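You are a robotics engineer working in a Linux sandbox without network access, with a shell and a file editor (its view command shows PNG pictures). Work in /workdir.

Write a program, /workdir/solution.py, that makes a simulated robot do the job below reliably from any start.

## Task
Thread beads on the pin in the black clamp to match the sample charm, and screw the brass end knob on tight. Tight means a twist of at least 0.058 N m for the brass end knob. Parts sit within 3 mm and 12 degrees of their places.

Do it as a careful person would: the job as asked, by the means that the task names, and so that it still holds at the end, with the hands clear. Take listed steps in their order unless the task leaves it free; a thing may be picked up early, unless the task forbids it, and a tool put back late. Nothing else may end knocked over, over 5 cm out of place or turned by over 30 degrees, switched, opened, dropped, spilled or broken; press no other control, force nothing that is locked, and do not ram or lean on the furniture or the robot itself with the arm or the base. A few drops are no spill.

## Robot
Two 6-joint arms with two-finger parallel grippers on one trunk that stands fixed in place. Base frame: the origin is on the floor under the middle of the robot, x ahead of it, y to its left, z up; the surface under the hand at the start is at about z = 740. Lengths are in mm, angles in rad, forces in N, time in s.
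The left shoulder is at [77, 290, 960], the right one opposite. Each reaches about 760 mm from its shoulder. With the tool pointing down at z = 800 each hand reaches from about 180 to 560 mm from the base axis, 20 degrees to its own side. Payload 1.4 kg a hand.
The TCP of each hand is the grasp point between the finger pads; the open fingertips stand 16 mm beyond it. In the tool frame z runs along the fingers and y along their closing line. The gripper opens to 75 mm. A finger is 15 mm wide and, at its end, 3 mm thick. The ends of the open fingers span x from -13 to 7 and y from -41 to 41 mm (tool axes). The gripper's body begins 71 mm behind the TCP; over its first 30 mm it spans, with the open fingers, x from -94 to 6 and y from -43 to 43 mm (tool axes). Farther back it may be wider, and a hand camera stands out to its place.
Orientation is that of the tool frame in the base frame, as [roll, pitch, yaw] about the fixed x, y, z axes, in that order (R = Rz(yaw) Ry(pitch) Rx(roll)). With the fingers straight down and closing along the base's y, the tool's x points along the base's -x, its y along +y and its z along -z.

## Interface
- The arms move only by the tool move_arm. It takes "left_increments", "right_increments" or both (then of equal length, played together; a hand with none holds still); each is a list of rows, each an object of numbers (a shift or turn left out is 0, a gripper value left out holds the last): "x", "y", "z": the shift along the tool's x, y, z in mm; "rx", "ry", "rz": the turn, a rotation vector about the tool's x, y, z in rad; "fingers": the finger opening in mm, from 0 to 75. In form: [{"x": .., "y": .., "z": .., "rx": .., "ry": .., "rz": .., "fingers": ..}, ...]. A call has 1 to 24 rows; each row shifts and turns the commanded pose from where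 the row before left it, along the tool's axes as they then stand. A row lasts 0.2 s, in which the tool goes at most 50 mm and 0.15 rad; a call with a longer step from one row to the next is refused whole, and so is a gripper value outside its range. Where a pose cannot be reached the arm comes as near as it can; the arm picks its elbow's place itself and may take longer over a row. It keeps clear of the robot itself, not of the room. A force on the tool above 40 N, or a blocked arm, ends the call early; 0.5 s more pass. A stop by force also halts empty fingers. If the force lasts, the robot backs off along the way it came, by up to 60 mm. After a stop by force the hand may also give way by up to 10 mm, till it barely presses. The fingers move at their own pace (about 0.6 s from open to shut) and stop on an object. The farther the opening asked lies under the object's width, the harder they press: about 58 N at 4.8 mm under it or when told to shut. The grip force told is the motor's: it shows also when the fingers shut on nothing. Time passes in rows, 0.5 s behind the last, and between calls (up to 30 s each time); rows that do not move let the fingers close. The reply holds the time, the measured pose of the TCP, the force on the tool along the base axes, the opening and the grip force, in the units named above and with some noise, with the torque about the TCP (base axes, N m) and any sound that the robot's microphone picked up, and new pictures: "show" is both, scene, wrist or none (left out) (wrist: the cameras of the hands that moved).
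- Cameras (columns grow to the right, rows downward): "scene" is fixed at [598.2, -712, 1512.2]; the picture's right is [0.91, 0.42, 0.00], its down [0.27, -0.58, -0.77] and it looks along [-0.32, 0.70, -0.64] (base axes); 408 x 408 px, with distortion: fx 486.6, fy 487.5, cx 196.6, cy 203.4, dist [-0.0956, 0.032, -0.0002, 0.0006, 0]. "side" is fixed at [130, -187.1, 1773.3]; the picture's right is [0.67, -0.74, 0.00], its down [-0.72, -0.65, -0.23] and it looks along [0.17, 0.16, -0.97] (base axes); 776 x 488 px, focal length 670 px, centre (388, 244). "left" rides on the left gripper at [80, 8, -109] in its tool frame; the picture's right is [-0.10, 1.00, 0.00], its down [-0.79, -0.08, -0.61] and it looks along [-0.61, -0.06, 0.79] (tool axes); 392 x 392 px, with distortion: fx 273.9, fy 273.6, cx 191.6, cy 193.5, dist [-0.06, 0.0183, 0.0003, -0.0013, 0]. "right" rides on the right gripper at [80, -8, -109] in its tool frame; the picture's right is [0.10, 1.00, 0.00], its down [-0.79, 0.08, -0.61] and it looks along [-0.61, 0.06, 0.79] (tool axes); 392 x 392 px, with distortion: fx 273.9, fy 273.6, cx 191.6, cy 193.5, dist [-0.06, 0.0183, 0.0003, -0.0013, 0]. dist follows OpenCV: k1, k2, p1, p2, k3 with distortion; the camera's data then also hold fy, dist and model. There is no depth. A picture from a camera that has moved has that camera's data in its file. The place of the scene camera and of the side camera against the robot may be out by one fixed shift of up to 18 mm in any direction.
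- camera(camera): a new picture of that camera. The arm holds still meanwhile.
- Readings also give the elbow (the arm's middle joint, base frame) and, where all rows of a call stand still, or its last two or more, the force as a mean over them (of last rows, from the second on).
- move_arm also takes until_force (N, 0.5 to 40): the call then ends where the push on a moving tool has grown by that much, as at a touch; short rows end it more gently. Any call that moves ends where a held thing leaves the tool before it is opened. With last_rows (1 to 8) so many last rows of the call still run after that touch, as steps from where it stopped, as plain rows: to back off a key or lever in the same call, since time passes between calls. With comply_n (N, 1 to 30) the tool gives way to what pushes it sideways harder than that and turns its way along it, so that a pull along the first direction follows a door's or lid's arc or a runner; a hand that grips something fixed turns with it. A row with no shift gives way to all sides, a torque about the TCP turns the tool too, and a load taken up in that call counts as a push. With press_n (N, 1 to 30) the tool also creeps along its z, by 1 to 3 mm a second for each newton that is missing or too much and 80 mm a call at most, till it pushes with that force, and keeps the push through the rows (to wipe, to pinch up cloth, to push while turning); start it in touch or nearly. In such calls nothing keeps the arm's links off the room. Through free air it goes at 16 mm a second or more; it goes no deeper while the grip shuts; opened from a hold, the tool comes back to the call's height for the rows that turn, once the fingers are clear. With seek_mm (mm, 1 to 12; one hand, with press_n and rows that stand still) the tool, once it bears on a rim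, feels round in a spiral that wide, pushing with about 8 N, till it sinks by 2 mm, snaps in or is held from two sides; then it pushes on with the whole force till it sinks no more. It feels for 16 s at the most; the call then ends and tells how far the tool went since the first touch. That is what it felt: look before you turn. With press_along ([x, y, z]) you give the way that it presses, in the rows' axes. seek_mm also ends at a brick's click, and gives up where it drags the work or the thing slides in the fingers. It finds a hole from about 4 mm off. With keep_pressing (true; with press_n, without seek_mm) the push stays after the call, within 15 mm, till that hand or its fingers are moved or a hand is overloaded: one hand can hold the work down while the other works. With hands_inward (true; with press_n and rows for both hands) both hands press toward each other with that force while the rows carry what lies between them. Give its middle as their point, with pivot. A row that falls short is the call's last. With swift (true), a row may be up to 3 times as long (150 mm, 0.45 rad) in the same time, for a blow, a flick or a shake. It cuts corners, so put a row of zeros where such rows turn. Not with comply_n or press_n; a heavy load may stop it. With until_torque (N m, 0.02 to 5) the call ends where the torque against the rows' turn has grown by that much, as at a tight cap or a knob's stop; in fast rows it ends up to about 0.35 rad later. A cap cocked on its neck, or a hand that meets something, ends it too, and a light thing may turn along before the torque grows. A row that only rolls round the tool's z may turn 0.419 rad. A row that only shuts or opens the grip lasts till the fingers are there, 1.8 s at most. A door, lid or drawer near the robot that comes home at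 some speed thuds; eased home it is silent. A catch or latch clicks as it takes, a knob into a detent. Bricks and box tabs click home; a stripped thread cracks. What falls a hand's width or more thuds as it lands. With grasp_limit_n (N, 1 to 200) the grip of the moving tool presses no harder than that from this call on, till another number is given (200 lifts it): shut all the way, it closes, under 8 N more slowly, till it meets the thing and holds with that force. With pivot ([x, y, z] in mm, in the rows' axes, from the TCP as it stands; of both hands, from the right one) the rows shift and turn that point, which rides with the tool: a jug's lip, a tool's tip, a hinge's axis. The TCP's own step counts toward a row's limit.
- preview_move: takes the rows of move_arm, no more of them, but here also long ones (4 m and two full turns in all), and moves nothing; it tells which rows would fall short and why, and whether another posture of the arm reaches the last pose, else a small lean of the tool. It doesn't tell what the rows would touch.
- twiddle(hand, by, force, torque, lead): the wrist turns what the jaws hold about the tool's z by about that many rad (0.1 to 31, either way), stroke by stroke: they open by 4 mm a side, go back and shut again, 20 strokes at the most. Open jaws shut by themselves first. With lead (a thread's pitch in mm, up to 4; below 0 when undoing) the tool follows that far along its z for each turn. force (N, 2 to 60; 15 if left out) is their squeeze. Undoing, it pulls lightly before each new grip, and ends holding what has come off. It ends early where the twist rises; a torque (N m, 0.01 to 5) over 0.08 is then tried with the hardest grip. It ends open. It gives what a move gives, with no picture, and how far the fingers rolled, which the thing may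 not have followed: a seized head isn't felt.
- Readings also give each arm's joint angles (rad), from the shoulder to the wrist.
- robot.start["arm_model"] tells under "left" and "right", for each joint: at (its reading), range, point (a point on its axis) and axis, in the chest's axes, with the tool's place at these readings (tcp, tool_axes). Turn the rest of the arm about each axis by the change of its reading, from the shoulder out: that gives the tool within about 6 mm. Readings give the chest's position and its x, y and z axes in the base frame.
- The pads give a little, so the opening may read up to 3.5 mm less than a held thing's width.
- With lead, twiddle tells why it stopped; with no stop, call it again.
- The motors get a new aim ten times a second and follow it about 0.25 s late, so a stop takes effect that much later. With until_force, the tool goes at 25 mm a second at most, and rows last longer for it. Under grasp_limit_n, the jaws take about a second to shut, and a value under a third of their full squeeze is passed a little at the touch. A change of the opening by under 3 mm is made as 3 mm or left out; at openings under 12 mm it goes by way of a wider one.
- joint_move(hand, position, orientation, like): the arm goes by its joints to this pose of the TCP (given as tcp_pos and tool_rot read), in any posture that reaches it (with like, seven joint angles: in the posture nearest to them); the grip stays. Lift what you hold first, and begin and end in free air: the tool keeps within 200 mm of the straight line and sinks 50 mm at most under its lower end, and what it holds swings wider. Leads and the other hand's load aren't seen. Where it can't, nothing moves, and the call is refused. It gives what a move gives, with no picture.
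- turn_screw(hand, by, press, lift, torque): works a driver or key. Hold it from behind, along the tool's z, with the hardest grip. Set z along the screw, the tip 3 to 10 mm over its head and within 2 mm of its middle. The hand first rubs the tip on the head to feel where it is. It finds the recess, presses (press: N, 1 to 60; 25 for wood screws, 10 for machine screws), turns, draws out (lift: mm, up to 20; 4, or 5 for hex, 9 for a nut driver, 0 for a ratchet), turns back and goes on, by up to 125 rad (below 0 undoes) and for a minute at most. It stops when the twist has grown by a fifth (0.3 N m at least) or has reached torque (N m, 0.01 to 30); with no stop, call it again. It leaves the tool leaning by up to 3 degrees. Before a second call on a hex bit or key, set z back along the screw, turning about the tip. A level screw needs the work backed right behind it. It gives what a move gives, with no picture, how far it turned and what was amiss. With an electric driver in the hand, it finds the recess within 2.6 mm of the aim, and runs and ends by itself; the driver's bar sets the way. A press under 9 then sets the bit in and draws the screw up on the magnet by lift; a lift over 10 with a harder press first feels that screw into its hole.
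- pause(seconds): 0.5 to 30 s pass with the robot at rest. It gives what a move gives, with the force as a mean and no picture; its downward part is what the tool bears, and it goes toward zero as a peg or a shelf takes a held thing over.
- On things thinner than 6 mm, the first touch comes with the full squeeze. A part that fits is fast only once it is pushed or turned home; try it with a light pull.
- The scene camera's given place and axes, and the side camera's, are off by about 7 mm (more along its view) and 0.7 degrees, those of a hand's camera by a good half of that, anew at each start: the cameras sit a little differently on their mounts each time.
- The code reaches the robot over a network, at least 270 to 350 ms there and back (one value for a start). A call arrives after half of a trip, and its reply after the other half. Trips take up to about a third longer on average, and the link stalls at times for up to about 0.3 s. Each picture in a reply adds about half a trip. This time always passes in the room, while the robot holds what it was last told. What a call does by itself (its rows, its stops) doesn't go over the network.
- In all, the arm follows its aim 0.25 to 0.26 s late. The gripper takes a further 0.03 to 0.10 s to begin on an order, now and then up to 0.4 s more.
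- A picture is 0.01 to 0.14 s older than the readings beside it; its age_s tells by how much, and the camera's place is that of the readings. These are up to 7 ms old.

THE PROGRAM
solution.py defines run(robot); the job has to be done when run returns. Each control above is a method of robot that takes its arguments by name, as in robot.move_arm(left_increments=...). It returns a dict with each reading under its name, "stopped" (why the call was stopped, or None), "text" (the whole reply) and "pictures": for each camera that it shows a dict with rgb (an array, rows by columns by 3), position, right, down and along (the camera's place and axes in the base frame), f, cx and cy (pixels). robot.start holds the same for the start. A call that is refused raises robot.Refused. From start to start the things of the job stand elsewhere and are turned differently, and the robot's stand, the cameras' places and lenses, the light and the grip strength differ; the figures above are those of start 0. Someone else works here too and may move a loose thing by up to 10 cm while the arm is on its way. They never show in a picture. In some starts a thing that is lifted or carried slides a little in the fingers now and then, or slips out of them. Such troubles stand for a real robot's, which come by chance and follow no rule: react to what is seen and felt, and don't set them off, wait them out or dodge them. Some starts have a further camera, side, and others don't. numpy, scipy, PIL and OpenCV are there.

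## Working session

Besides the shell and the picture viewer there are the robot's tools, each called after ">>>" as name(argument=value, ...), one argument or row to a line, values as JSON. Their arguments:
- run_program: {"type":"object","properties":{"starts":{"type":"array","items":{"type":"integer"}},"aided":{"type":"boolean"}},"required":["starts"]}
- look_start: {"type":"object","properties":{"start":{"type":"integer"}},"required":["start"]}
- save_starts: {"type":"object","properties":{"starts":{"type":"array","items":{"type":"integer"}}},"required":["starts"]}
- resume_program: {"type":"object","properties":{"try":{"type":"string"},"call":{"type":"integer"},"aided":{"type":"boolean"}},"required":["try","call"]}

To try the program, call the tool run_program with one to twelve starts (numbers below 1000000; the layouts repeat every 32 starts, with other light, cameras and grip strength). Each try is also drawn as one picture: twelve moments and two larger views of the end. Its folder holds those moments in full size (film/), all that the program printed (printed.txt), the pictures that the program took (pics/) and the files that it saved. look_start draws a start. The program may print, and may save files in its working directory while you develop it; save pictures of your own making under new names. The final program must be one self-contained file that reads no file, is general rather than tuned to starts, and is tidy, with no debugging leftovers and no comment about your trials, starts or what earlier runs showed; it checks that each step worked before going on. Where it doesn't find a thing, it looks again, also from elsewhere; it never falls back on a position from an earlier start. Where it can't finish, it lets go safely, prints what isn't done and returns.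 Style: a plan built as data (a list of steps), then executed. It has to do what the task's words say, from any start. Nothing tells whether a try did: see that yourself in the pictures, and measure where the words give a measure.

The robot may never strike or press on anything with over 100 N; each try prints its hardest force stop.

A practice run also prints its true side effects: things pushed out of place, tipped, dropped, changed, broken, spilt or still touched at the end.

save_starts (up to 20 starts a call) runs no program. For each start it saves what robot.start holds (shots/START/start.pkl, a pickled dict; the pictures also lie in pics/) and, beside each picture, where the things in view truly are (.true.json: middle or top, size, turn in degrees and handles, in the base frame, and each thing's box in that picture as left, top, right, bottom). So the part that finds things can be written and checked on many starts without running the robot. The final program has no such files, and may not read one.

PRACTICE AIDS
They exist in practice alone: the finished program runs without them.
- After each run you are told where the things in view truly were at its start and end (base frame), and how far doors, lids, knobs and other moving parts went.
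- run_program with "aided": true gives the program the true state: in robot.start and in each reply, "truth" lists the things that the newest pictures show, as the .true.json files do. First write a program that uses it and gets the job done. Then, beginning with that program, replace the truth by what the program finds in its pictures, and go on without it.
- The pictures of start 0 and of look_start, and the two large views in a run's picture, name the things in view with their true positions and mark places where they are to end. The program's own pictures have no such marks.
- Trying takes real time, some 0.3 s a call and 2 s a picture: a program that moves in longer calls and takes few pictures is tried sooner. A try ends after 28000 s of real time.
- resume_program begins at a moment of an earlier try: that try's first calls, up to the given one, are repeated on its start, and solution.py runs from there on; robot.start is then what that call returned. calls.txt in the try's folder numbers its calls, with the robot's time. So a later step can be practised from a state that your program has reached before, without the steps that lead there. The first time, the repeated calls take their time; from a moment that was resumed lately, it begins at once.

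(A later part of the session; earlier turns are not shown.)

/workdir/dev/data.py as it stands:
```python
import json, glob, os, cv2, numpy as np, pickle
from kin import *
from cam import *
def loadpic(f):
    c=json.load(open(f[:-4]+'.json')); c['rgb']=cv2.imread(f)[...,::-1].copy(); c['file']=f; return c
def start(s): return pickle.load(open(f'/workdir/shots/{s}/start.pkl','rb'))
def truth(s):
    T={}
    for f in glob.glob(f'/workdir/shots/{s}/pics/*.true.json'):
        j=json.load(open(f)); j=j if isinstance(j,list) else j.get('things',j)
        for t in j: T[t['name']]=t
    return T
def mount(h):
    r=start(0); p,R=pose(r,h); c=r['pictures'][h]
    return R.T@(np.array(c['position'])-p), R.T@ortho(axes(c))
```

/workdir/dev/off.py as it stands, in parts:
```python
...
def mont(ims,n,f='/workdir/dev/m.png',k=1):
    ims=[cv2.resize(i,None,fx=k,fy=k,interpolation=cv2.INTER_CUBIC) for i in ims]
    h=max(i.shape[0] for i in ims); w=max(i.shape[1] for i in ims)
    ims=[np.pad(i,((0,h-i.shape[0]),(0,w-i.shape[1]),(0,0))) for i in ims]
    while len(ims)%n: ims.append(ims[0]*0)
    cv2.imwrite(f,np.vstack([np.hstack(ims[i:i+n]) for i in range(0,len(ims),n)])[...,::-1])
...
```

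View /workdir/runs/033_start191/film.png

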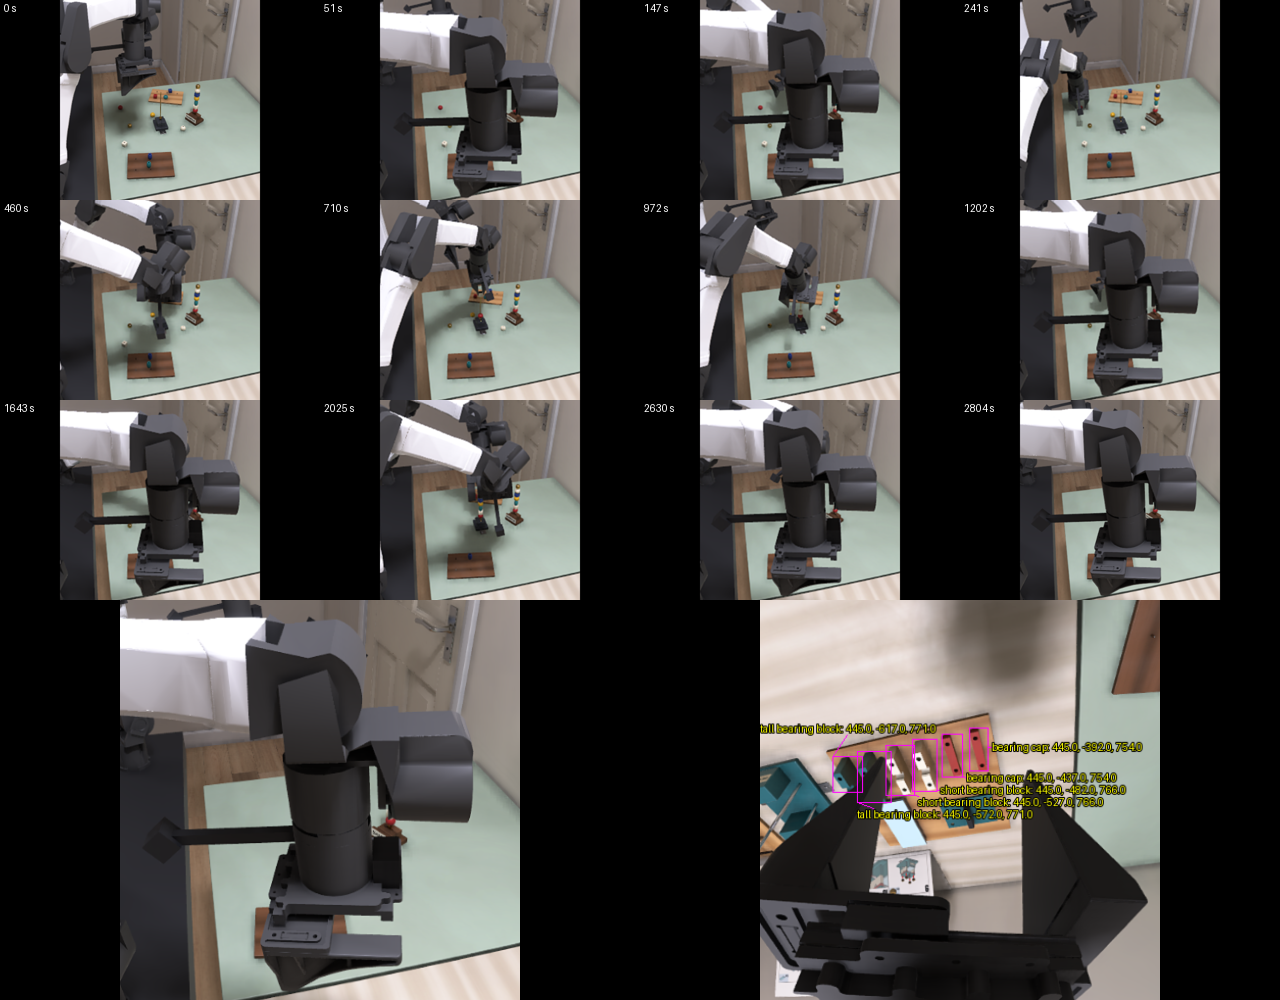

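```bash
cd /workdir; ls runs/033_start191/pics | tail -8; cat dev/t114.py; sed -n 1900,2237p solution.py
```

```text
982_left.json
982_left.png
983_right.json
983_right.png
991_left.json
991_left.png
992_right.json
992_right.png
"""crops round a place from a range of a run's pictures: run x y z first last [half]"""
from off import *
import sys,os
run='/workdir/runs/'+sys.argv[1]; P=np.array(sys.argv[2:5],float); lo,hi=int(sys.argv[5]),int(sys.argv[6]); h=int(sys.argv[7]) if len(sys.argv)>7 else 80
num=lambda f:int(os.path.basename(f).split('_')[0])
fs=sorted((f for f in glob.glob(run+'/pics/*.png') if f.endswith(('left.png','right.png')) and lo<=num(f)<=hi),key=num); ims=[]
for f in fs:
    p=loadpic(f); loc=(P-p['position'])@C.picture_axes(p); u=C.through_lens(p,loc)
    if not(0<u[0]<392 and 0<u[1]<392) or np.linalg.norm(loc)>300: continue
    im=cv2.resize(cv2.getRectSubPix(p['rgb'],(2*h,2*h),(float(u[0]),float(u[1]))),(240,240),interpolation=cv2.INTER_CUBIC)[::-1,::-1].copy()
    cv2.putText(im,os.path.basename(f)[:-4],(2,12),0,0.5,(255,0,0),1); ims.append(im)
print(len(ims)); mont(ims[:24],6)
        self.lost_at = WORK_AREA.mean(0)
        self.is_retry = False

    # moving and looking

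    def park(self, arm):
        goal = PARKED * (arm.side, 1, 1, 1, 1, 1)
        if np.abs(arm.joints - goal).max() > deg(4):
            arm.follow(self.world.route(arm, goal))

    def go(self, arm, goal, without=()):
        """Take one arm to joint readings by a clear way, the other one being parked."""
        self.park(self.world.other(arm))
        arm.follow(self.world.route(arm, goal, without))

    def look(self, arm, target, swing, pitch, distance, aside=0.0):
        """A picture of target; from a little elsewhere when a step is tried again."""
        self.park(self.world.other(arm))
        yaw = heading(arm, target) + swing + self.is_retry * deg(self.random.uniform(-25, 25))
        arm.follow(self.world.route_to_view(arm, target, yaw, pitch, distance, aside))
        return arm.look()

    def look_round(self, target, swings, pitch, distance, arm=None):
        """Pictures of target from several sides, by the arm that gets the best ones."""
        def cost(arm):
            found = [self.world.viewpoints(arm, target, yaw, pitch, distance) for yaw in heading(arm, target) + swings]
            far = np.linalg.norm(target - shoulder(arm.side))
            return far / 100 + sum(next(options, (None, np.inf))[1] for options in found)

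        arm = arm or min(self.arms, key=cost)
        return [self.look(arm, target, swing, pitch, distance) for swing in swings]

    def look_over(self, arm, near, within):
        """Pictures of the table from above, as far as it lies within so many mm of near."""
        views = []
        for x, y, swing, aside in np.array(SURVEY) * (1, arm.side, arm.side, arm.side):
            if np.hypot(x - near[0], y - near[1]) < within:
                with suppress(NoWay):
                    views.append(self.look(arm, np.array([x, y, TABLE]), deg(swing), deg(-12), 330, deg(aside)))
        return views

    def withdraw(self, arm):
        """Open the fingers and lift the hand clear of what is round it."""
        place, axes = arm.pose()
        if arm.reading("width") < KNOB_OPENING - 3:
            arm.fingers(max(arm.reading("width") + 14, KNOB_OPENING))
        over_pin = self.world.pin is not None and np.linalg.norm(place[:2] - self.world.pin) < 35
        clear = PIN_TIP + 45 if over_pin else TABLE + 55
        if place[2] < clear - 5:
            arm.line(np.r_[place[:2], clear], axes, step=10)
        if arm.reading("width") < WIDE - 2:
            arm.fingers(WIDE)

    # finding parts

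    def inspect(self, part):
        """Look at a part from several sides to learn its shape, its axes and its place."""
        views = self.look_round(part.middle, deg([-50, 0, 50]), deg(5), 170)
        identify(self.world, part, views)
        if part.shape is KNOB or not part.is_upright:
            views += self.look_round(part.middle, deg([100, 35, -35, -100]), deg(25), 170, views[0].arm)
            identify(self.world, part, views)

    def locate(self, colour, shape):
        """The loose part of this colour and shape, freshly inspected."""
        def oddness(part):
            return (part.shape is not shape, (part.yellowness < 0.65) != (shape is KNOB) and colour == "gold",
                    part.middle[2] > BOARD + 5, -part.size)

        world = self.world
        for within in (0, 230, np.inf):
            world.find_parts([view for arm in self.arms for view in self.look_over(arm, self.lost_at, within)])
            for part in sorted((part for part in world.parts if part.colour == colour), key=oddness):
                if part.shape in (None, shape) or within == np.inf:
                    try:
                        self.inspect(part)
                    except Missing:
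                        self.lost_at = part.middle[:2]
                        world.parts.remove(part)
                        continue
                    if part.shape is shape:
                        return part
        raise Trouble(f"no {colour} {shape.name} part is to be found")

    # handling parts

    def pick(self, grip):
        arm, part = grip.arm, grip.part
        part.tried.append(grip)
        self.park(self.world.other(arm))
        arm.fingers(grip.opening)
        self.go(arm, arm.solve(part.middle + HOVER * UP, grip.axes, grip.held), without=(part,))
        grasp(grip)
        self.world.parts.remove(part)
        self.grip = grip
        arm.line(arm.point(grip.held) + HOVER * UP, grip.axes, grip.held, step=10)
        check_hold(grip, arm.look(), is_new=True)

    def put_down(self, grip):
        """Stand the held part on a free spot of the table, as upright as the hand can turn it."""
        arm, part = grip.arm, grip.part
        berth, cost = best_berth(grip, berths(self.world, part))
        if cost == np.inf:
            raise Trouble("there is no place to put the part down")
        axes = aim(berth.yaw, berth.pitch)
        middle = np.r_[berth.spot, TABLE + rest_height(part.shape, axes @ grip.part_axes)]
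        self.go(arm, arm.solve(middle + HOVER * UP, axes, grip.held))
        check_hold(grip, arm.look())
        arm.line(middle + 7 * UP, axes, grip.held, step=8)
        touch_down(arm, middle, grip.held)
        self.grip = None
        part.middle, part.tried = np.r_[arm.point(grip.held)[:2], middle[2]], []
        self.world.parts.append(part)
        self.withdraw(arm)

    def fetch(self, colour, shape):
        """Take a part so that it can be set on the pin; one that lies ill for that is first put down elsewhere."""
        for _ in range(8):
            part = self.locate(colour, shape)
            grip = grip_for_pin(self.world, part) if part.is_upright else None
            self.pick(grip or grip_for_table(self.world, part))
            if grip:
                return grip
            self.put_down(self.grip)
        raise Trouble(f"the {colour} part cannot be stood up within reach")

    def set_on_pin(self, grip, depth):
        """Line the held part's hole up with the pin, and lower it till the pin is depth deep in it."""
        arm, world = grip.arm, self.world
        lineup = Lineup(world, grip, pin_yaw(world, arm, grip.part.shape, grip.pitch, grip.held)[0])
        self.go(arm, arm.solve(lineup.tip + HOVER * UP, lineup.axes, grip.mouth))
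        lineup.stand_off()
        for angle, *shift in TRIES:
            try:
                lineup.watch_from(WATCH + deg(angle))
            except NoWay:
                continue
            if lineup.line_up(lineup.leeway * np.array(shift)) and lineup.enter(depth):
                self.grip = None
                self.park(lineup.watcher)
                return lineup
            lineup.stand_off()
        raise Trouble("the pin does not go into the hole")

    def is_threaded(self, colour, shape):
        """Whether a bead hides the pin where the next one belongs."""
        middle = np.r_[self.world.pin, self.world.stack_top + shape.below]
        views = self.look_round(middle, deg([-20, 20]), deg(35), 200)
        return all(bare_pin(view, middle, 7) < 0.8 or front_colours(view, middle)[COLOURS.index(colour)] > 0.75
                   for view in views)

    def knob_on_pin(self):
        """The knob, if it sits on the pin's tip."""
        top = np.r_[self.world.pin, PIN_TIP + 2]
        views = self.look_round(top, deg([-30, 30]), deg(30), 200)
        pixels, fills = zip(*(colour_spot(view, "gold", top, 14) for view in views))
        if min(fills) < 0.25:
            return None
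        middle = meet(views, [moved_to(view, top, pixel) for view, pixel in zip(views, pixels)], top, (5, 5, 3))[0]
        return Part("gold", middle, shape=KNOB, axes=np.eye(3))

    def read_column(self, spot):
        """The beads of the charm that stands at spot."""
        views = self.look_round(np.r_[spot, (COLLAR + SAMPLE_TOP) / 2], deg([-45, -15, 15, 45]), deg(35), 210)
        return read_charm(views, np.r_[spot, SAMPLE_TOP - KNOB.above])

    # the steps

    def get_ready(self):
        for arm in self.arms:
            arm.jump(arm.joints)
            place, axes = arm.pose()
            if place[2] < SAMPLE_TOP + 60:
                arm.line(np.r_[place[:2], SAMPLE_TOP + 75], aim(np.arctan2(-axes[0, 1], axes[1, 1]), deg(5)))
            self.withdraw(arm)

    def survey(self):
        """Look over the table with both hands, learn the arms' errors and find the things."""
        world, views = self.world, []
        world.pin, world.sample, world.parts = None, None, []
        for arm in self.arms:
            own = self.look_over(arm, self.lost_at, np.inf)
            arm.table_tint = table_tint(own)
            views += own
        calibrate(self.arms, views, lambda blob: True)
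        world.find_fixtures(views)
        calibrate(self.arms, views, world.is_loose, (7, 5, 4, 3, 3))
        world.find_fixtures(views)
        world.find_boards(views)
        world.find_bare_spots(views)
        world.find_parts(views)

    def read_sample(self):
        """Read the beads off the sample; when that has failed, it is first sought anew."""
        if self.is_retry:
            self.survey()
        self.beads = self.read_column(self.world.sample)
        if not 0 < PIN_TIP - COLLAR - sum(shape.below + shape.above for _, shape in self.beads) < 12:
            raise Trouble("the beads read off the sample would not fill the pin")

    def make_way(self):
        """Put elsewhere those parts, needed later, to which the threaded beads would bar the way."""
        world, needed = self.world, [*self.beads[1:], ("gold", KNOB)]
        for part in [part for part in world.parts if np.linalg.norm(part.middle[:2] - world.pin) < 100]:
            with suppress(Trouble):
                self.inspect(part)
            if (part.colour, part.shape) in needed and is_barred(world, part):
                self.pick(grip_for_table(world, part))
                self.put_down(self.grip)

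    def thread(self, colour, shape):
        world = self.world
        if not (self.is_retry and self.is_threaded(colour, shape)):
            grip = self.fetch(colour, shape)
            lineup = self.set_on_pin(grip, 10)
            depth = min(PIN_TIP - world.stack_top - 7, 55)
            grip.arm.line(lineup.tip - depth * UP, lineup.axes, grip.mouth, step=8)
            grip.arm.fingers(shape.width + 22)
            self.withdraw(grip.arm)
            if not self.is_threaded(colour, shape):
                raise Trouble("the bead is not on the pin")
        world.stack_top += shape.below + shape.above

    def seat_knob(self):
        """The knob on the pin's tip, where it is put unless it is there."""
        knob = self.knob_on_pin() if self.is_retry else None
        if knob is None:
            grip = self.fetch("gold", KNOB)
            self.set_on_pin(grip, 3.5)
            self.withdraw(grip.arm)
            knob = self.knob_on_pin()
        if knob is None:
            raise Trouble("the knob did not stay on the pin")
        return knob

    def surround(self, knob):
        """Bring a hand's open fingers round the knob on the pin, at the start of the stroke that is returned."""
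        for arm in self.arms:
            self.park(arm)
        stroke = best_stroke(self.world)
        arm = stroke.arm
        arm.fingers(KNOB_OPENING)
        self.go(arm, arm.solve(knob.middle + 25 * UP, aim(stroke.end, stroke.pitch), KNOB_HOLD), without=("pin",))
        swing_back(stroke, knob, 25)
        for rise in (12, 1):
            arm.line(knob.middle + rise * UP, aim(stroke.start, stroke.pitch), KNOB_HOLD, step=6)
            sight(arm, knob, 8, (2, 2, 1))
        return stroke

    def screw_on_knob(self):
        """Run the knob down in long, light strokes, and once it resists in short, firm ones till three read tight."""
        knob = self.seat_knob()
        long = self.surround(knob)
        short = replace(long, start=min(long.start, long.end + deg(40)))
        idle, twist, firm = idle_twist(long, knob), 0.0, 0
        for _ in range(STROKES):
            stroke, squeeze = (short, FIRM) if twist > 0.6 * TIGHT else (long, LIGHT)
            swing_back(stroke, knob, 0)
            twist = turn_knob(stroke, knob, squeeze) - idle
            firm = firm + 1 if stroke is short and twist > TIGHT + TWIST_DOUBT else 0
            if firm == 3:
                self.withdraw(stroke.arm)
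                return
        raise Trouble("the knob does not get tight")

    def check_charm(self):
        if self.read_column(self.world.pin) != self.beads:
            raise Trouble("the charm does not look like the sample")

    def clear_hands(self):
        for arm in self.arms:
            self.withdraw(arm)
            self.park(arm)

    def recover(self):
        """After trouble: put down what is held, and take the hands away."""
        for arm in self.arms:
            with suppress(Trouble):
                arm.halt()
        if self.grip:
            arm, part = self.grip.arm, self.grip.part
            place, axes = arm.pose()
            self.lost_at = place[:2]
            with suppress(Trouble):
                if arm.reading("width") > part.shape.width - 4:
                    arm.line(place + 25 * UP, axes, step=8)
                    self.put_down(self.grip)
            self.grip = None
        for action, arm in itertools.product((self.withdraw, self.park), self.arms):
            with suppress(Trouble):
                action(arm)


# ---------------------------------------------------------------- the plan

@dataclass
class Step:
    name: str
    action: Callable
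    arguments: tuple = ()


def preparation(job):
    return [Step("get the hands ready", job.get_ready),
            Step("find the things on the table", job.survey),
            Step("read the sample charm", job.read_sample)]


def assembly(job):
    return [Step("move parts out from behind the pin", job.make_way),
            *(Step(f"thread the {colour} {shape.name} bead", job.thread, (colour, shape))
              for colour, shape in job.beads),
            Step("screw the end knob on tight", job.screw_on_knob),
            Step("compare the charm with the sample", job.check_charm),
            Step("take the hands clear", job.clear_hands)]


def execute(job, plan):
    """Carry out the steps in order; returns the names of those left undone."""
    for index, step in enumerate(plan):
        for attempt in range(ATTEMPTS):
            job.is_retry = attempt > 0
            try:
                step.action(*step.arguments)
                break
            except Exception as trouble:
                print(f"Trouble at the step '{step.name}': {trouble}.")
                job.recover()
        else:
            return [step.name for step in plan[index:]]
    return []


def run(robot):
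    job = Job(robot)
    undone = execute(job, preparation(job))
    undone = undone + ["make the charm"] if undone else execute(job, assembly(job))
    print("Not done: " + "; ".join(undone) + "." if undone else "The charm matches the sample and its knob is tight.")
```

```bash
cd /workdir/dev; cat > t120.py <<'EOF'
"""the last look at the finished charm beside a look at the sample, per run"""
from off import *
import sys,os
num=lambda f:int(os.path.basename(f).split('_')[0])
rows=[]
for run in sorted(glob.glob('/workdir/runs/'+sys.argv[1]+'_*')):
    fs=sorted((f for f in glob.glob(run+'/pics/*.png') if f.endswith(('left.png','right.png'))),key=num)
    im=cv2.resize(loadpic(fs[-2])['rgb'],(320,320))[::-1,::-1].copy()
    cv2.putText(im,os.path.basename(run)+' '+os.path.basename(fs[-2])[:-4],(2,12),0,0.45,(255,0,0),1); rows.append(im)
mont(rows,4)
EOF
python t120.py 033
```

```text
(no output)
```

View /workdir/dev/m.png

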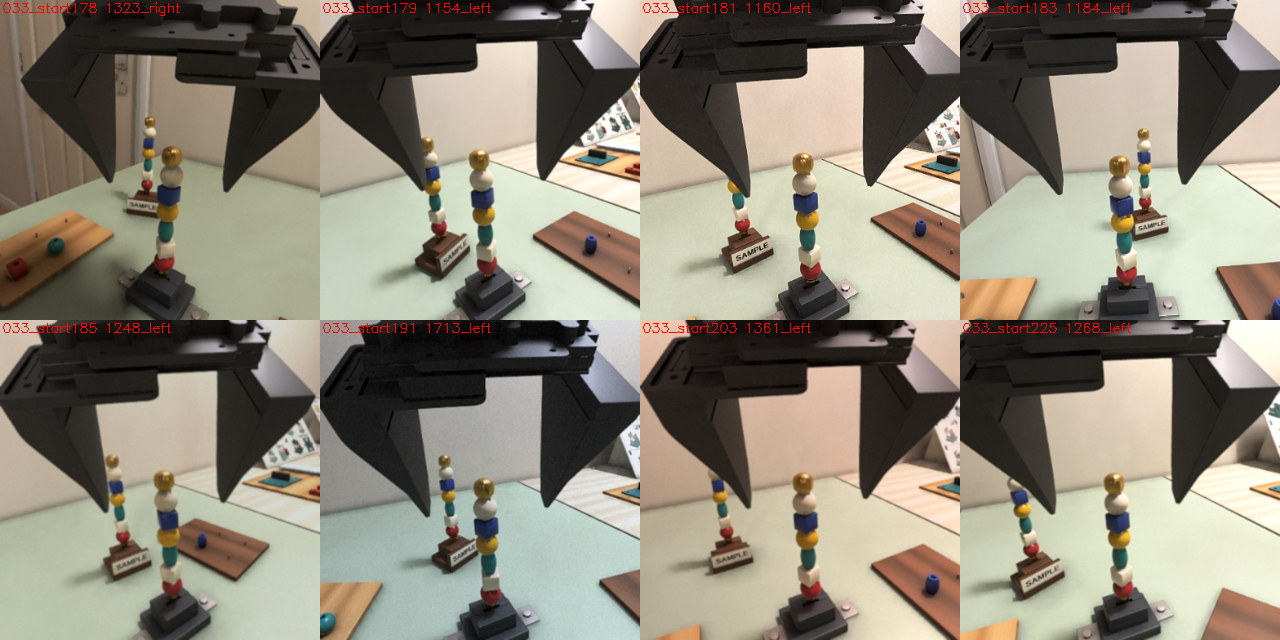

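>>> run_program(
  starts=[165,160,180,184,186,187,189,190],
)

```text
start 165: the program ran to its end; ended at 1861 s after 1104 calls; force stops 0; side effects: none; picture: runs/034_start165/film.png
truly, at the start (base frame, mm): red round bead middle [426.0, -288.0, 749.0], turned 34.0 degrees; cream cube bead middle [358.0, 232.0, 748.0], turned 158.0 degrees; teal barrel bead middle [330.0, 69.0, 751.0], turned -116.0 degrees; yellow round bead middle [656.0, 197.0, 749.0], turned 40.0 degrees; blue cube bead middle [443.0, -43.0, 748.0], turned -141.0 degrees; cream round bead middle [694.0, -245.0, 749.0], turned 148.0 degrees; brass end knob middle [429.0, -98.0, 748.0], turned 10.0 degrees; red cube bead middle [437.0, 111.0, 756.0], turned -90.0 degrees; teal round bead middle [485.0, 111.0, 757.0], turned -90.0 degrees; pale bead board middle [485.0, 135.0, 747.0], turned -90.0 degrees; charm pin middle [515.0, -30.0, 826.0], turned -90.0 degrees; bearing cap middle [545.0, -492.0, 754.0], turned -90.0 degrees; short bearing block middle [545.0, -582.0, 766.0], turned -90.0 degrees; bearing cap middle [545.0, -537.0, 754.0], turned -90.0 degrees; short bearing block middle [545.0, -627.0, 766.0], turned -90.0 degrees; blue barrel bead middle [498.0, -168.0, 759.0], turned -86.0 degrees
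truly, at the end (base frame, mm): red round bead middle [515.0, -30.0, 791.0], turned 60.0 degrees; cream cube bead middle [515.0, -29.0, 809.0], turned 145.0 degrees; teal barrel bead middle [515.0, -30.0, 828.0], turned -115.0 degrees; yellow round bead middle [515.0, -29.0, 848.0], turned -24.0 degrees; blue cube bead middle [515.0, -29.0, 866.0], turned -150.0 degrees; cream round bead middle [514.0, -30.0, 883.0], turned 152.0 degrees; brass end knob middle [515.0, -30.0, 901.0], turned -86.0 degrees; bearing cap middle [545.0, -492.0, 754.0], turned -90.0 degrees; dark bead board middle [500.0, -192.0, 747.0], turned -86.0 degrees; blue barrel bead middle [498.0, -168.0, 759.0], turned -86.0 degrees; bearing cap middle [545.0, -537.0, 754.0], turned -90.0 degrees; red cube bead middle [437.0, 111.0, 756.0], turned -90.0 degrees; short bearing block middle [545.0, -582.0, 766.0], turned -90.0 degrees; pale bead board middle [485.0, 135.0, 747.0], turned -90.0 degrees; teal round bead middle [485.0, 111.0, 757.0], turned -90.0 degrees; short bearing block middle [545.0, -627.0, 766.0], turned -90.0 degrees
Trouble at the step 'thread the teal barrel bead': the teal part has been moved, and may have rolled over.
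The charm matches the sample and its knob is tight.

start 160: the program ran to its end; ended at 391 s after 198 calls; force stops 0; side effects: none; picture: runs/034_start160/film.png
truly, at the start (base frame, mm): red round bead middle [217.0, 83.0, 749.0], turned -153.0 degrees; cream cube bead middle [498.0, -46.0, 748.0], turned 33.0 degrees; teal barrel bead middle [538.0, -77.0, 751.0], turned -58.0 degrees; yellow round bead middle [575.0, 93.0, 749.0], turned 38.0 degrees; blue cube bead middle [305.0, 41.0, 748.0], turned -146.0 degrees; cream round bead middle [180.0, -127.0, 749.0], turned 121.0 degrees; brass end knob middle [435.0, 25.0, 748.0], turned -98.0 degrees; blue barrel bead middle [335.0, -121.0, 759.0], turned -90.0 degrees; charm pin middle [365.0, 20.0, 826.0], turned -90.0 degrees; red cube bead middle [287.0, 161.0, 756.0], turned -90.0 degrees; dark bead board middle [335.0, -145.0, 747.0], turned -90.0 degrees; teal round bead middle [335.0, 161.0, 757.0], turned -90.0 degrees; pale bead board middle [335.0, 185.0, 747.0], turned -90.0 degrees; sample charm middle [496.0, 92.0, 825.0], turned -57.0 degrees; bearing cap middle [395.0, -442.0, 754.0], turned -90.0 degrees; bearing cap middle [395.0, -487.0, 754.0], turned -90.0 degrees
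truly, at the end (base frame, mm): red round bead middle [172.0, 130.0, 749.0], turned -152.0 degrees; cream cube bead middle [498.0, -46.0, 748.0], turned 33.0 degrees; teal barrel bead middle [538.0, -77.0, 751.0], turned -58.0 degrees; yellow round bead middle [575.0, 93.0, 749.0], turned 38.0 degrees; blue cube bead middle [305.0, 41.0, 748.0], turned -146.0 degrees; cream round bead middle [180.0, -127.0, 749.0], turned 121.0 degrees; brass end knob middle [435.0, 25.0, 748.0], turned -98.0 degrees; bearing cap middle [395.0, -442.0, 754.0], turned -90.0 degrees; bearing cap middle [395.0, -487.0, 754.0], turned -90.0 degrees; short bearing block middle [395.0, -532.0, 766.0], turned -90.0 degrees; short bearing block middle [395.0, -577.0, 766.0], turned -90.0 degrees; pale bead board middle [335.0, 185.0, 747.0], turned -90.0 degrees; red cube bead middle [287.0, 161.0, 756.0], turned -90.0 degrees; teal round bead middle [335.0, 161.0, 757.0], turned -90.0 degrees; tall bearing block middle [395.0, -622.0, 771.0], turned -90.0 degrees; dark bead board middle [335.0, -145.0, 747.0], turned -90.0 degrees
Trouble at the step 'thread the red round bead': neither hand can take the red part where it lies.
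Trouble at the step 'thread the red round bead': the left hand finds no place to look from.
Trouble at the step 'thread the red round bead': the left hand finds no place to look from.
Trouble at the step 'thread the red round bead': the left hand finds no place to look from.
Trouble at the step 'thread the red round bead': the left hand finds no place to look from.
Trouble at the step 'thread the red round bead': the left hand finds no place to look from.
Not done: thread the red round bead; thread the cream cube bead; thread the teal barrel bead; thread the gold round bead; thread the blue cube bead; thread the cream round bead; screw the end knob on tight; compare the charm with the sample; take the hands clear.

start 180: the program ran to its end; ended at 1623 s after 972 calls; force stops 0; side effects: none; picture: runs/034_start180/film.png
truly, at the start (base frame, mm): red round bead middle [555.0, -9.0, 749.0], turned 166.0 degrees; cream cube bead middle [281.0, 122.0, 748.0], turned -85.0 degrees; teal barrel bead middle [335.0, 134.0, 751.0], turned 2.0 degrees; yellow round bead middle [239.0, 222.0, 749.0], turned 168.0 degrees; blue cube bead middle [361.0, 23.0, 748.0], turned 4.0 degrees; cream round bead middle [603.0, -107.0, 749.0], turned -56.0 degrees; brass end knob middle [439.0, -210.0, 748.0], turned -148.0 degrees; charm pin middle [415.0, 70.0, 826.0], turned -90.0 degrees; red cube bead middle [337.0, 211.0, 756.0], turned -90.0 degrees; teal round bead middle [385.0, 211.0, 757.0], turned -90.0 degrees; pale bead board middle [385.0, 235.0, 747.0], turned -90.0 degrees; blue barrel bead middle [385.0, -71.0, 759.0], turned -90.0 degrees; dark bead board middle [385.0, -95.0, 747.0], turned -90.0 degrees; sample charm middle [530.0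, 146.0, 825.0], turned -95.0 degrees; bearing cap middle [445.0, -392.0, 754.0], turned -90.0 degrees
truly, at the end (base frame, mm): red round bead middle [416.0, 70.0, 791.0], turned -149.0 degrees; cream cube bead middle [416.0, 70.0, 809.0], turned -66.0 degrees; teal barrel bead middle [416.0, 70.0, 828.0], turned 10.0 degrees; yellow round bead middle [414.0, 70.0, 848.0], turned 137.0 degrees; blue cube bead middle [414.0, 70.0, 866.0], turned 23.0 degrees; cream round bead middle [414.0, 70.0, 883.0], turned 19.0 degrees; brass end knob middle [415.0, 70.0, 901.0], turned 127.0 degrees; bearing cap middle [445.0, -392.0, 754.0], turned -90.0 degrees; red cube bead middle [337.0, 211.0, 756.0], turned -90.0 degrees; bearing cap middle [445.0, -437.0, 754.0], turned -90.0 degrees; short bearing block middle [445.0, -482.0, 766.0], turned -90.0 degrees; pale bead board middle [385.0, 235.0, 747.0], turned -90.0 degrees; teal round bead middle [385.0, 211.0, 757.0], turned -90.0 degrees; short bearing block middle [445.0, -527.0, 766.0], turned -90.0 degrees; tall bearing block middle [445.0, -572.0, 771.0], turned -90.0 degrees; tall bearing block middle [445.0, -617.0, 771.0], turned -90.0 degrees
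The charm matches the sample and its knob is tight.

start 184: the program ran to its end; ended at 1951 s after 1088 calls; force stops 0; side effects: none; picture: runs/034_start184/film.png
truly, at the start (base frame, mm): red round bead middle [313.0, -35.0, 749.0], turned -106.0 degrees; cream cube bead middle [332.0, 258.0, 748.0], turned 162.0 degrees; teal barrel bead middle [386.0, -64.0, 751.0], turned -29.0 degrees; yellow round bead middle [457.0, 278.0, 749.0], turned -44.0 degrees; blue cube bead middle [204.0, 183.0, 748.0], turned 74.0 degrees; cream round bead middle [183.0, 98.0, 749.0], turned -171.0 degrees; brass end knob middle [479.0, -46.0, 748.0], turned -90.0 degrees; charm pin middle [365.0, 20.0, 826.0], turned -90.0 degrees; teal round bead middle [335.0, 161.0, 757.0], turned -90.0 degrees; red cube bead middle [287.0, 161.0, 756.0], turned -90.0 degrees; blue barrel bead middle [335.0, -121.0, 759.0], turned -90.0 degrees; pale bead board middle [335.0, 185.0, 747.0], turned -90.0 degrees; dark bead board middle [335.0, -145.0, 747.0], turned -90.0 degrees; sample charm middle [477.0, 171.0, 825.0], turned -110.0 degrees
truly, at the end (base frame, mm): red round bead middle [364.0, 19.0, 791.0], turned -122.0 degrees; cream cube bead middle [364.0, 20.0, 809.0], turned 157.0 degrees; teal barrel bead middle [365.0, 19.0, 828.0], turned -60.0 degrees; yellow round bead middle [365.0, 21.0, 848.0], turned -117.0 degrees; blue cube bead middle [364.0, 20.0, 866.0], turned -24.0 degrees; cream round bead middle [364.0, 20.0, 883.0], turned -157.0 degrees; brass end knob middle [365.0, 20.0, 901.0], turned 158.0 degrees; bearing cap middle [395.0, -442.0, 754.0], turned -90.0 degrees; bearing cap middle [395.0, -487.0, 754.0], turned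 -90.0 degrees; short bearing block middle [395.0, -532.0, 766.0], turned -90.0 degrees; pale bead board middle [335.0, 185.0, 747.0], turned -90.0 degrees; red cube bead middle [287.0, 161.0, 756.0], turned -90.0 degrees; teal round bead middle [335.0, 161.0, 757.0], turned -90.0 degrees; short bearing block middle [395.0, -577.0, 766.0], turned -90.0 degrees; tall bearing block middle [395.0, -622.0, 771.0], turned -90.0 degrees; sample charm middle [477.0, 171.0, 825.0], turned -110.0 degrees
The charm matches the sample and its knob is tight.

start 186: the program ran to its end; ended at 1822 s after 1091 calls; force stops 0; side effects: none; picture: runs/034_start186/film.png
truly, at the start (base frame, mm): red round bead middle [377.0, 58.0, 749.0], turned 76.0 degrees; cream cube bead middle [576.0, 49.0, 748.0], turned 131.0 degrees; teal barrel bead middle [373.0, -79.0, 751.0], turned -116.0 degrees; yellow round bead middle [399.0, 108.0, 749.0], turned -89.0 degrees; blue cube bead middle [307.0, 60.0, 748.0], turned 33.0 degrees; cream round bead middle [359.0, -30.0, 749.0], turned -78.0 degrees; brass end knob middle [602.0, -85.0, 748.0], turned 110.0 degrees; red cube bead middle [387.0, 211.0, 756.0], turned -90.0 degrees; charm pin middle [465.0, 70.0, 826.0], turned -90.0 degrees; teal round bead middle [435.0, 211.0, 757.0], turned -90.0 degrees; pale bead board middle [435.0, 235.0, 747.0], turned -90.0 degrees; short bearing block middle [495.0, -482.0, 766.0], turned -90.0 degrees; short bearing block middle [495.0, -527.0, 766.0], turned -90.0 degrees; bearing cap middle [495.0, -437.0, 754.0], turned -90.0 degrees; bearing cap middle [495.0, -392.0, 754.0], turned -90.0 degrees; tall bearing block middle [495.0, -572.0, 771.0], turned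 -90.0 degrees
truly, at the end (base frame, mm): red round bead middle [464.0, 70.0, 791.0], turned 79.0 degrees; cream cube bead middle [464.0, 70.0, 809.0], turned 116.0 degrees; teal barrel bead middle [465.0, 70.0, 828.0], turned -132.0 degrees; yellow round bead middle [464.0, 70.0, 848.0], turned -134.0 degrees; blue cube bead middle [464.0, 70.0, 866.0], turned 26.0 degrees; cream round bead middle [464.0, 70.0, 883.0], turned -89.0 degrees; brass end knob middle [465.0, 70.0, 901.0], turned 61.0 degrees; red cube bead middle [387.0, 211.0, 756.0], turned -90.0 degrees; bearing cap middle [495.0, -392.0, 754.0], turned -90.0 degrees; bearing cap middle [495.0, -437.0, 754.0], turned -90.0 degrees; pale bead board middle [435.0, 235.0, 747.0], turned -90.0 degrees; teal round bead middle [435.0, 211.0, 757.0], turned -90.0 degrees; short bearing block middle [495.0, -482.0, 766.0], turned -90.0 degrees; short bearing block middle [495.0, -527.0, 766.0], turned -90.0 degrees; tall bearing block middle [495.0, -572.0, 771.0], turned -90.0 degrees; tall bearing block middle [495.0, -617.0, 771.0], turned -90.0 degrees
The charm matches the sample and its knob is tight.

start 187: the program ran to its end; ended at 1968 s after 1140 calls; force stops 0; side effects: none; picture: runs/034_start187/film.png
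truly, at the start (base frame, mm): red round bead middle [352.0, -262.0, 757.0], turned -34.0 degrees; cream cube bead middle [321.0, -7.0, 748.0], turned 93.0 degrees; teal barrel bead middle [369.0, 53.0, 751.0], turned -20.0 degrees; yellow round bead middle [266.0, 106.0, 749.0], turned -45.0 degrees; blue cube bead middle [374.0, 228.0, 756.0], turned -61.0 degrees; cream round bead middle [293.0, -70.0, 749.0], turned -131.0 degrees; brass end knob middle [482.0, 16.0, 748.0], turned 97.0 degrees; red cube bead middle [335.0, 167.0, 756.0], turned -105.0 degrees; teal round bead middle [381.0, 155.0, 757.0], turned -105.0 degrees; charm pin middle [415.0, -30.0, 826.0], turned -90.0 degrees; pale bead board middle [387.0, 178.0, 747.0], turned -105.0 degrees; blue barrel bead middle [383.0, -189.0, 759.0], turned -82.0 degrees; dark bead board middle [386.0, -213.0, 747.0], turned -82.0 degrees; sample charm middle [579.0, 6.0, 825.0], turned -85.0 degrees
truly, at the end (base frame, mm): red round bead middle [414.0, -30.0, 791.0], turned 87.0 degrees; cream cube bead middle [415.0, -30.0, 809.0], turned 106.0 degrees; teal barrel bead middle [415.0, -30.0, 828.0], turned -4.0 degrees; yellow round bead middle [414.0, -30.0, 848.0], turned -38.0 degrees; blue cube bead middle [414.0, -29.0, 866.0], turned -167.0 degrees; cream round bead middle [414.0, -29.0, 883.0], turned -133.0 degrees; brass end knob middle [415.0, -30.0, 901.0], turned -38.0 degrees; bearing cap middle [445.0, -492.0, 754.0], turned -90.0 degrees; red cube bead middle [335.0, 167.0, 756.0], turned -105.0 degrees; blue barrel bead middle [383.0, -189.0, 759.0], turned -82.0 degrees; dark bead board middle [387.0, -213.0, 747.0], turned -82.0 degrees; pale bead board middle [388.0, 178.0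, 747.0], turned -105.0 degrees; bearing cap middle [445.0, -537.0, 754.0], turned -90.0 degrees; teal round bead middle [381.0, 155.0, 757.0], turned -105.0 degrees; short bearing block middle [445.0, -582.0, 766.0], turned -90.0 degrees; short bearing block middle [445.0, -627.0, 766.0], turned -90.0 degrees
The charm matches the sample and its knob is tight.

start 189: the program ran to its end; ended at 1811 s after 1088 calls; force stops 0; side effects: none; picture: runs/034_start189/film.png
truly, at the start (base frame, mm): red round bead middle [368.0, -134.0, 749.0], turned -11.0 degrees; cream cube bead middle [291.0, -64.0, 748.0], turned -60.0 degrees; teal barrel bead middle [506.0, -77.0, 751.0], turned -30.0 degrees; yellow round bead middle [263.0, 82.0, 749.0], turned -122.0 degrees; blue cube bead middle [452.0, 189.0, 748.0], turned -131.0 degrees; cream round bead middle [485.0, -148.0, 749.0], turned -129.0 degrees; brass end knob middle [360.0, -31.0, 748.0], turned -30.0 degrees; charm pin middle [415.0, -80.0, 826.0], turned -90.0 degrees; red cube bead middle [337.0, 61.0, 756.0], turned -90.0 degrees; blue barrel bead middle [385.0, -221.0, 759.0], turned -90.0 degrees; teal round bead middle [385.0, 61.0, 757.0], turned -90.0 degrees; pale bead board middle [385.0, 85.0, 747.0], turned -90.0 degrees; dark bead board middle [385.0, -245.0, 747.0], turned -90.0 degrees; sample charm middle [573.0, -62.0, 825.0], turned -110.0 degrees
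truly, at the end (base frame, mm): red round bead middle [415.0, -80.0, 791.0], turned 11.0 degrees; cream cube bead middle [414.0, -79.0, 809.0], turned -79.0 degrees; teal barrel bead middle [415.0, -79.0, 828.0], turned -39.0 degrees; yellow round bead middle [415.0, -80.0, 848.0], turned -145.0 degrees; blue cube bead middle [414.0, -79.0, 866.0], turned -171.0 degrees; cream round bead middle [414.0, -80.0, 883.0], turned -103.0 degrees; brass end knob middle [415.0, -80.0, 901.0], turned -150.0 degrees; blue barrel bead middle [385.0, -221.0, 759.0], turned -90.0 degrees; dark bead board middle [385.0, -245.0, 747.0], turned -90.0 degrees; bearing cap middle [445.0, -542.0, 754.0], turned -90.0 degrees; bearing cap middle [445.0, -587.0, 754.0], turned -90.0 degrees; short bearing block middle [445.0, -632.0, 766.0], turned -90.0 degrees; charm pin middle [415.0, -80.0, 826.0], turned -91.0 degrees; red cube bead middle [337.0, 61.0, 756.0], turned -90.0 degrees; pale bead board middle [385.0, 85.0, 747.0], turned -90.0 degrees; short bearing block middle [445.0, -677.0, 766.0], turned -90.0 degrees
truly, parts that move: door lever turns from 0 (shut) to 40 (open) degrees: -0 at the start, -0 to -0 on the way, -0 at the end
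The charm matches the sample and its knob is tight.

start 190: the program ran to its end; ended at 1742 s after 1024 calls; force stops 0; side effects: none; picture: runs/034_start190/film.png
truly, at the start (base frame, mm): red round bead middle [370.0, -306.0, 749.0], turned -55.0 degrees; cream cube bead middle [475.0, -4.0, 748.0], turned -22.0 degrees; teal barrel bead middle [627.0, 73.0, 751.0], turned 136.0 degrees; yellow round bead middle [557.0, -6.0, 749.0], turned 165.0 degrees; blue cube bead middle [337.0, 59.0, 748.0], turned -50.0 degrees; cream round bead middle [456.0, -124.0, 749.0], turned 135.0 degrees; brass end knob middle [370.0, -120.0, 748.0], turned 98.0 degrees; blue barrel bead middle [485.0, -221.0, 759.0], turned -90.0 degrees; dark bead board middle [485.0, -245.0, 747.0], turned -90.0 degrees; red cube bead middle [437.0, 61.0, 756.0], turned -90.0 degrees; teal round bead middle [485.0, 61.0, 757.0], turned -90.0 degrees; charm pin middle [515.0, -80.0, 826.0], turned -90.0 degrees; pale bead board middle [485.0, 85.0, 747.0], turned -90.0 degrees; sample charm middle [622.0, -47.0, 825.0], turned -81.0 degrees; bearing cap middle [545.0, -542.0, 754.0], turned -90.0 degrees
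truly, at the end (base frame, mm): red round bead middle [516.0, -80.0, 791.0], turned -8.0 degrees; cream cube bead middle [514.0, -80.0, 809.0], turned -28.0 degrees; teal barrel bead middle [515.0, -81.0, 828.0], turned 102.0 degrees; yellow round bead middle [514.0, -80.0, 848.0], turned 141.0 degrees; blue cube bead middle [514.0, -80.0, 866.0], turned -34.0 degrees; cream round bead middle [514.0, -81.0, 883.0], turned -175.0 degrees; brass end knob middle [515.0, -80.0, 901.0], turned -6.0 degrees; blue barrel bead middle [485.0, -221.0, 759.0], turned -90.0 degrees; dark bead board middle [485.0, -245.0, 747.0], turned -90.0 degrees; bearing cap middle [545.0, -542.0, 754.0], turned -90.0 degrees; bearing cap middle [545.0, -587.0, 754.0], turned -90.0 degrees; charm pin middle [515.0, -80.0, 826.0], turned -91.0 degrees; red cube bead middle [437.0, 61.0, 756.0], turned -90.0 degrees
The charm matches the sample and its knob is tight.
```

```bash
cd /workdir; cmp solution.py /tmp/solution_033.py && echo same; tail -60 runs/034_start160/calls.txt | cut -c1-150; ls runs/034_start160/pics | sort -n | grep png | tail -30 | tr '\n' ' '; grep -n "^def \|^class \|    def " solution.py | sed -n 1,220p | awk -F: '{printf "%s:%s | ", $1, $2}' | sed 's/    def /./g; s/def //g' | cut -c1-9000
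```

```text
same
139 272.3 s camera
140 274.0 s move_arm
141 274.3 s camera
142 276.0 s pause
143 277.1 s joint_move
144 278.4 s pause
145 279.4 s joint_move
146 284.2 s move_arm
147 288.5 s move_arm
148 288.9 s camera
149 292.6 s move_arm
150 292.9 s camera
151 299.5 s move_arm
152 299.9 s camera
153 301.8 s move_arm
154 302.1 s camera
155 303.8 s pause
156 304.9 s joint_move
157 306.1 s pause
158 307.1 s joint_move
159 311.8 s move_arm
160 316.3 s move_arm
161 316.6 s camera
162 318.5 s move_arm
163 318.8 s camera
164 324.7 s move_arm
165 325.0 s camera
166 326.7 s move_arm
167 327.0 s camera
168 328.7 s pause
169 329.8 s joint_move
170 331.1 s pause
171 332.1 s joint_move
172 337.0 s move_arm
173 340.9 s move_arm
174 341.2 s camera
175 344.4 s move_arm
176 344.7 s camera
177 351.4 s move_arm
178 351.8 s camera
179 353.5 s move_arm
180 353.8 s camera
181 355.5 s pause
182 356.6 s joint_move
183 357.9 s pause
184 358.9 s joint_move
185 363.7 s move_arm
186 367.6 s move_arm
187 367.9 s camera
188 370.7 s move_arm
189 371.0 s camera
190 377.9 s move_arm
191 378.2 s camera
192 379.9 s move_arm
193 380.2 s camera
194 382.0 s pause
195 383.1 s joint_move
196 384.4 s pause
197 385.4 s joint_move
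198 390.4 s move_arm
135_left.png 137_left.png 141_right.png 143_right.png 145_right.png 147_right.png 149_right.png 152_right.png 154_right.png 156_right.png 164_left.png 167_left.png 169_left.png 171_left.png 179_left.png 181_left.png 184_left.png 186_left.png 194_left.png 196_left.png 198_left.png 200_left.png 208_left.png 210_left.png 212_left.png 214_left.png 222_left.png 224_left.png 227_left.png 229_left.png 24:class Trouble(Exception) | 28:class NoWay(Trouble) | 32:class Missing(Trouble) | 47:ball(radius, low, high) | 53:class Shape | 60:.reach(self, cosines) | 66:.corners(self) | 95:unit(vectors) | 99:wrap(angle, period=2 * np.pi) | 103:turn(axis, angle) | 114:aim(yaw, pitch) | 119:shoulder(side) | 123:chain(side, joints) | 134:forward(side, joints) | 138:inverse(side, place, axes) | 156:sag(joints) | 165:joint_room(joints) | 170:box(xs, ys, zs) | 175:hand_pieces(opening) | 195:class Arm | 198:.__init__(self, robot, name) | 209:.read_joints(self, reply) | 213:.reading(self, key) | 216:.pose(self, joints=None) | 222:.point(self, held, joints=None) | 227:.solve(self, point, axes, held=np.zeros(3)) | 232:.mount(self) | 237:.camera(self, joints=None) | 242:.call(self, control, **arguments) | 248:.take(self, reply, via=None) | 256:.jump(self, joints) | 263:.halt(self) | 268:.rows(self, waypoints, step) | 285:.send(self, rows, via=None, **options) | 297:.follow(self, path, step=35.0, bias=0.0, lead=FRICTION, **options) | 307:.line(self, point, axes, held=np.zeros(3), step=20.0) | 320:.slopes(self, held) | 324:.settle(self, point, held=np.zeros(3), within=(1.0, 1.0, 1.0), tries=8) | 343:.sink(self, depth, held) | 361:.sinking_way(self, held) | 366:.fingers(self, opening, force=None) | 375:.look(self) | 383:picture_axes(picture) | 387:fewest_joints(slopes, miss) | 407:through_lens(lens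, local) | 418:sample(image, pixels, outside=None) | 426:fill_hull(image, pixels, value) | 431:disc(radius) | 435:grown(mask, radius) | 439:narrow(mask, width) | 445:class Blob | 455:.height(self) | 459:.bearing(self) | 462:.place(self) | 465:.size(self) | 471:class View | 474:.__init__(self, arm, picture) | 479:.camera(self) | 482:.project(self, points) | 486:.bearings(self, pixels) | 494:.rays(self, pixels) | 497:.on_level(self, pixels, height) | 502:.hand_mask(self, margin, other=None) | 512:.free(self) | 516:.open(self) | 520:.slopes(self) | 528:.light(self) | 532:.raw_tint(self) | 537:.tint(self) | 544:.tones(self) | 551:.white_specks(self) | 555:.masks(self) | 574:.blobs(self) | 587:.blob(self, colour, hull) | 604:in_work_area(points) | 608:table_tint(views) | 627:fingertips(views) | 645:calibrate(arms, views, wanted, widths=(40, 30, 20, 14, 10, 7, 5)) | 660:.places(errors) | 671:.misfit(errors, chosen, weights) | 711:class Part | 722:.is_upright(self) | 726:upright(spots, heights) | 732:votes(views, images, points) | 743:floor_plan(views, kind, height) | 749:best_column(views, signs, around=None) | 763:thin_lines(view) | 769:bead_colours(view) | 775:strong_colours(view) | 780:near_table(view) | 786:hand_faces(opening) | 791:hand_points(opening) | 798:class World | 801:.__init__(self, arms) | 808:.other(self, arm) | 811:.find_fixtures(self, views) | 824:.find_boards(self, views) | 835:.find_bare_spots(self, views) | 846:.free_spots(self, without) | 853:.floor(self, points, margin=0.0) | 860:.is_loose(self, blob) | 869:.find_parts(self, views) | 885:.obstacles(self, arm, without) | 906:.clearance(self, arm, joints, opening=None, without=(), graze=False) | 931:.route(self, arm, goal, without=()) | 937:    .is_clear(start, end, growth) | 946:    .exits(joints, growth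, count) | 968:.in_sight(self, arm, joints, target, without=()) | 979:.viewpoints(self, arm, target, yaw, pitch, distance, aside=0.0, latitude=deg(75)) | 1002:.route_to_view(self, arm, *wish, **options) | 1010:heading(arm, point) | 1017:along(axis, spin=0.0) | 1023:outline(view, shape, middle, axes, count=48) | 1033:edge_strength(view, pixels, normals) | 1039:edge_score(view, pixels, normals) | 1046:outline_score(view, pixels, normals, colour) | 1053:clearness(view, shape, middle, axes, colour) | 1058:edges(view, pixels, normals, span) | 1070:fit_outline(view, pixels, normals) | 1082:colour_spot(view, colour, point, span) | 1097:moved_to(view, point, pixel) | 1103:place_in(view, shape, middle, axes, span, colour, hidden=None) | 1120:place_by_size(view, shape, middle, axes) | 1131:colour_fault(view, colour, shape, middle, axes) | 1138:hole_evidence(view, shape, middle, axes) | 1159:outline_evidence(view, shape, middle, axes) | 1174:cone(axis, step, count) | 1180:directions(step) | 1188:hole_axis(views, middles, shape) | 1190:.evidence(axes) | 1203:recognise(views, middles, colour, shapes) | 1205:.best(shape, options, starts, span) | 1214:.refined(shape) | 1235:meet(views, points, near, spread) | 1247:brass_ridge(view, grid, scale) | 1256:bare_pin(view, middle, span) | 1266:pin_tip_in(view, tip, foot, span) | 1300:seen_aside(view, part, middle, axes, way, hidden, rise) | 1332:rise_between(before, after, point) | 1343:front_colours(view, middle) | 1350:flank_fit(view, shape, middle, colour) | 1358:read_charm(views, knob) | 1395:class Grip | 1406:.axes(self) | 1410:.part_axes(self) | 1415:.mouth(self) | 1420:rest_height(shape, axes) | 1425:hold_point(height, pitch) | 1433:pose_cost(world, arm, middles, axes, held, opening, without, rises) | 1448:grips(world, arm, part, askew=False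) | 1477:pin_yaw(world, arm, shape, pitch, held) | 1489:grip_for_pin(world, part) | 1501:is_barred(world, part) | 1511:class Berth | 1519:berths(world, part) | 1542:best_berth(grip, options) | 1551:grip_for_table(world, part) | 1562:class Stroke | 1570:best_stroke(world) | 1593:shares(yaw, *allowed) | 1598:lowest_fingertip(arm) | 1603:identify(world, part, views) | 1620:sight(arm, part, span, spread) | 1633:touch_down(arm, middle, held) | 1642:centre_on(grip, lowest) | 1656:squared(axes) | 1662:grasp(grip) | 1695:check_hold(grip, view, is_new=False) | 1708:class Lineup | 1711:.__init__(self, world, grip, yaw) | 1719:.stand_off(self) | 1728:.watch_from(self, angle) | 1732:.tip_in(self, view, tip, covered) | 1743:.measure(self, covered=None) | 1759:.miss(self) | 1765:.line_up(self, offset) | 1784:.enter(self, depth) | 1793:.is_in_line(self, place) | 1803:.is_caught(self) | 1810:.draws_pin(self) | 1828:swing(stroke, middle, held, start, end, bias=0.0) | 1834:swing_back(stroke, knob, rise) | 1847:read_twist(arm, count) | 1856:idle_twist(stroke, knob) | 1862:turn_knob(stroke, knob, squeeze) | 1891:class Job | 1894:.__init__(self, robot) | 1905:.park(self, arm) | 1910:.go(self, arm, goal, without=()) | 1915:.look(self, arm, target, swing, pitch, distance, aside=0.0) | 1922:.look_round(self, target, swings, pitch, distance, arm=None) | 1924:    .cost(arm) | 1932:.look_over(self, arm, near, within) | 1941:.withdraw(self, arm) | 1955:.inspect(self, part) | 1963:.locate(self, colour, shape) | 1965:    .oddness(part) | 1986:.pick(self, grip) | 1998:.put_down(self, grip) | 2015:.fetch(self, colour, shape) | 2026:.set_on_pin(self, grip, depth) | 2044:.is_threaded(self, colour, shape) | 2051:.knob_on_pin(self) | 2061:.read_column(self, spot) | 2068:.get_ready(self) | 2076:.survey(self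) | 2092:.read_sample(self) | 2100:.make_way(self) | 2110:.thread(self, colour, shape) | 2123:.seat_knob(self) | 2135:.surround(self, knob) | 2149:.screw_on_knob(self) | 2165:.check_charm(self) | 2169:.clear_hands(self) | 2174:.recover(self) | 2196:class Step | 2202:preparation(job) | 2208:assembly(job) | 2217:execute(job, plan) | 2233:run(robot) | 
```

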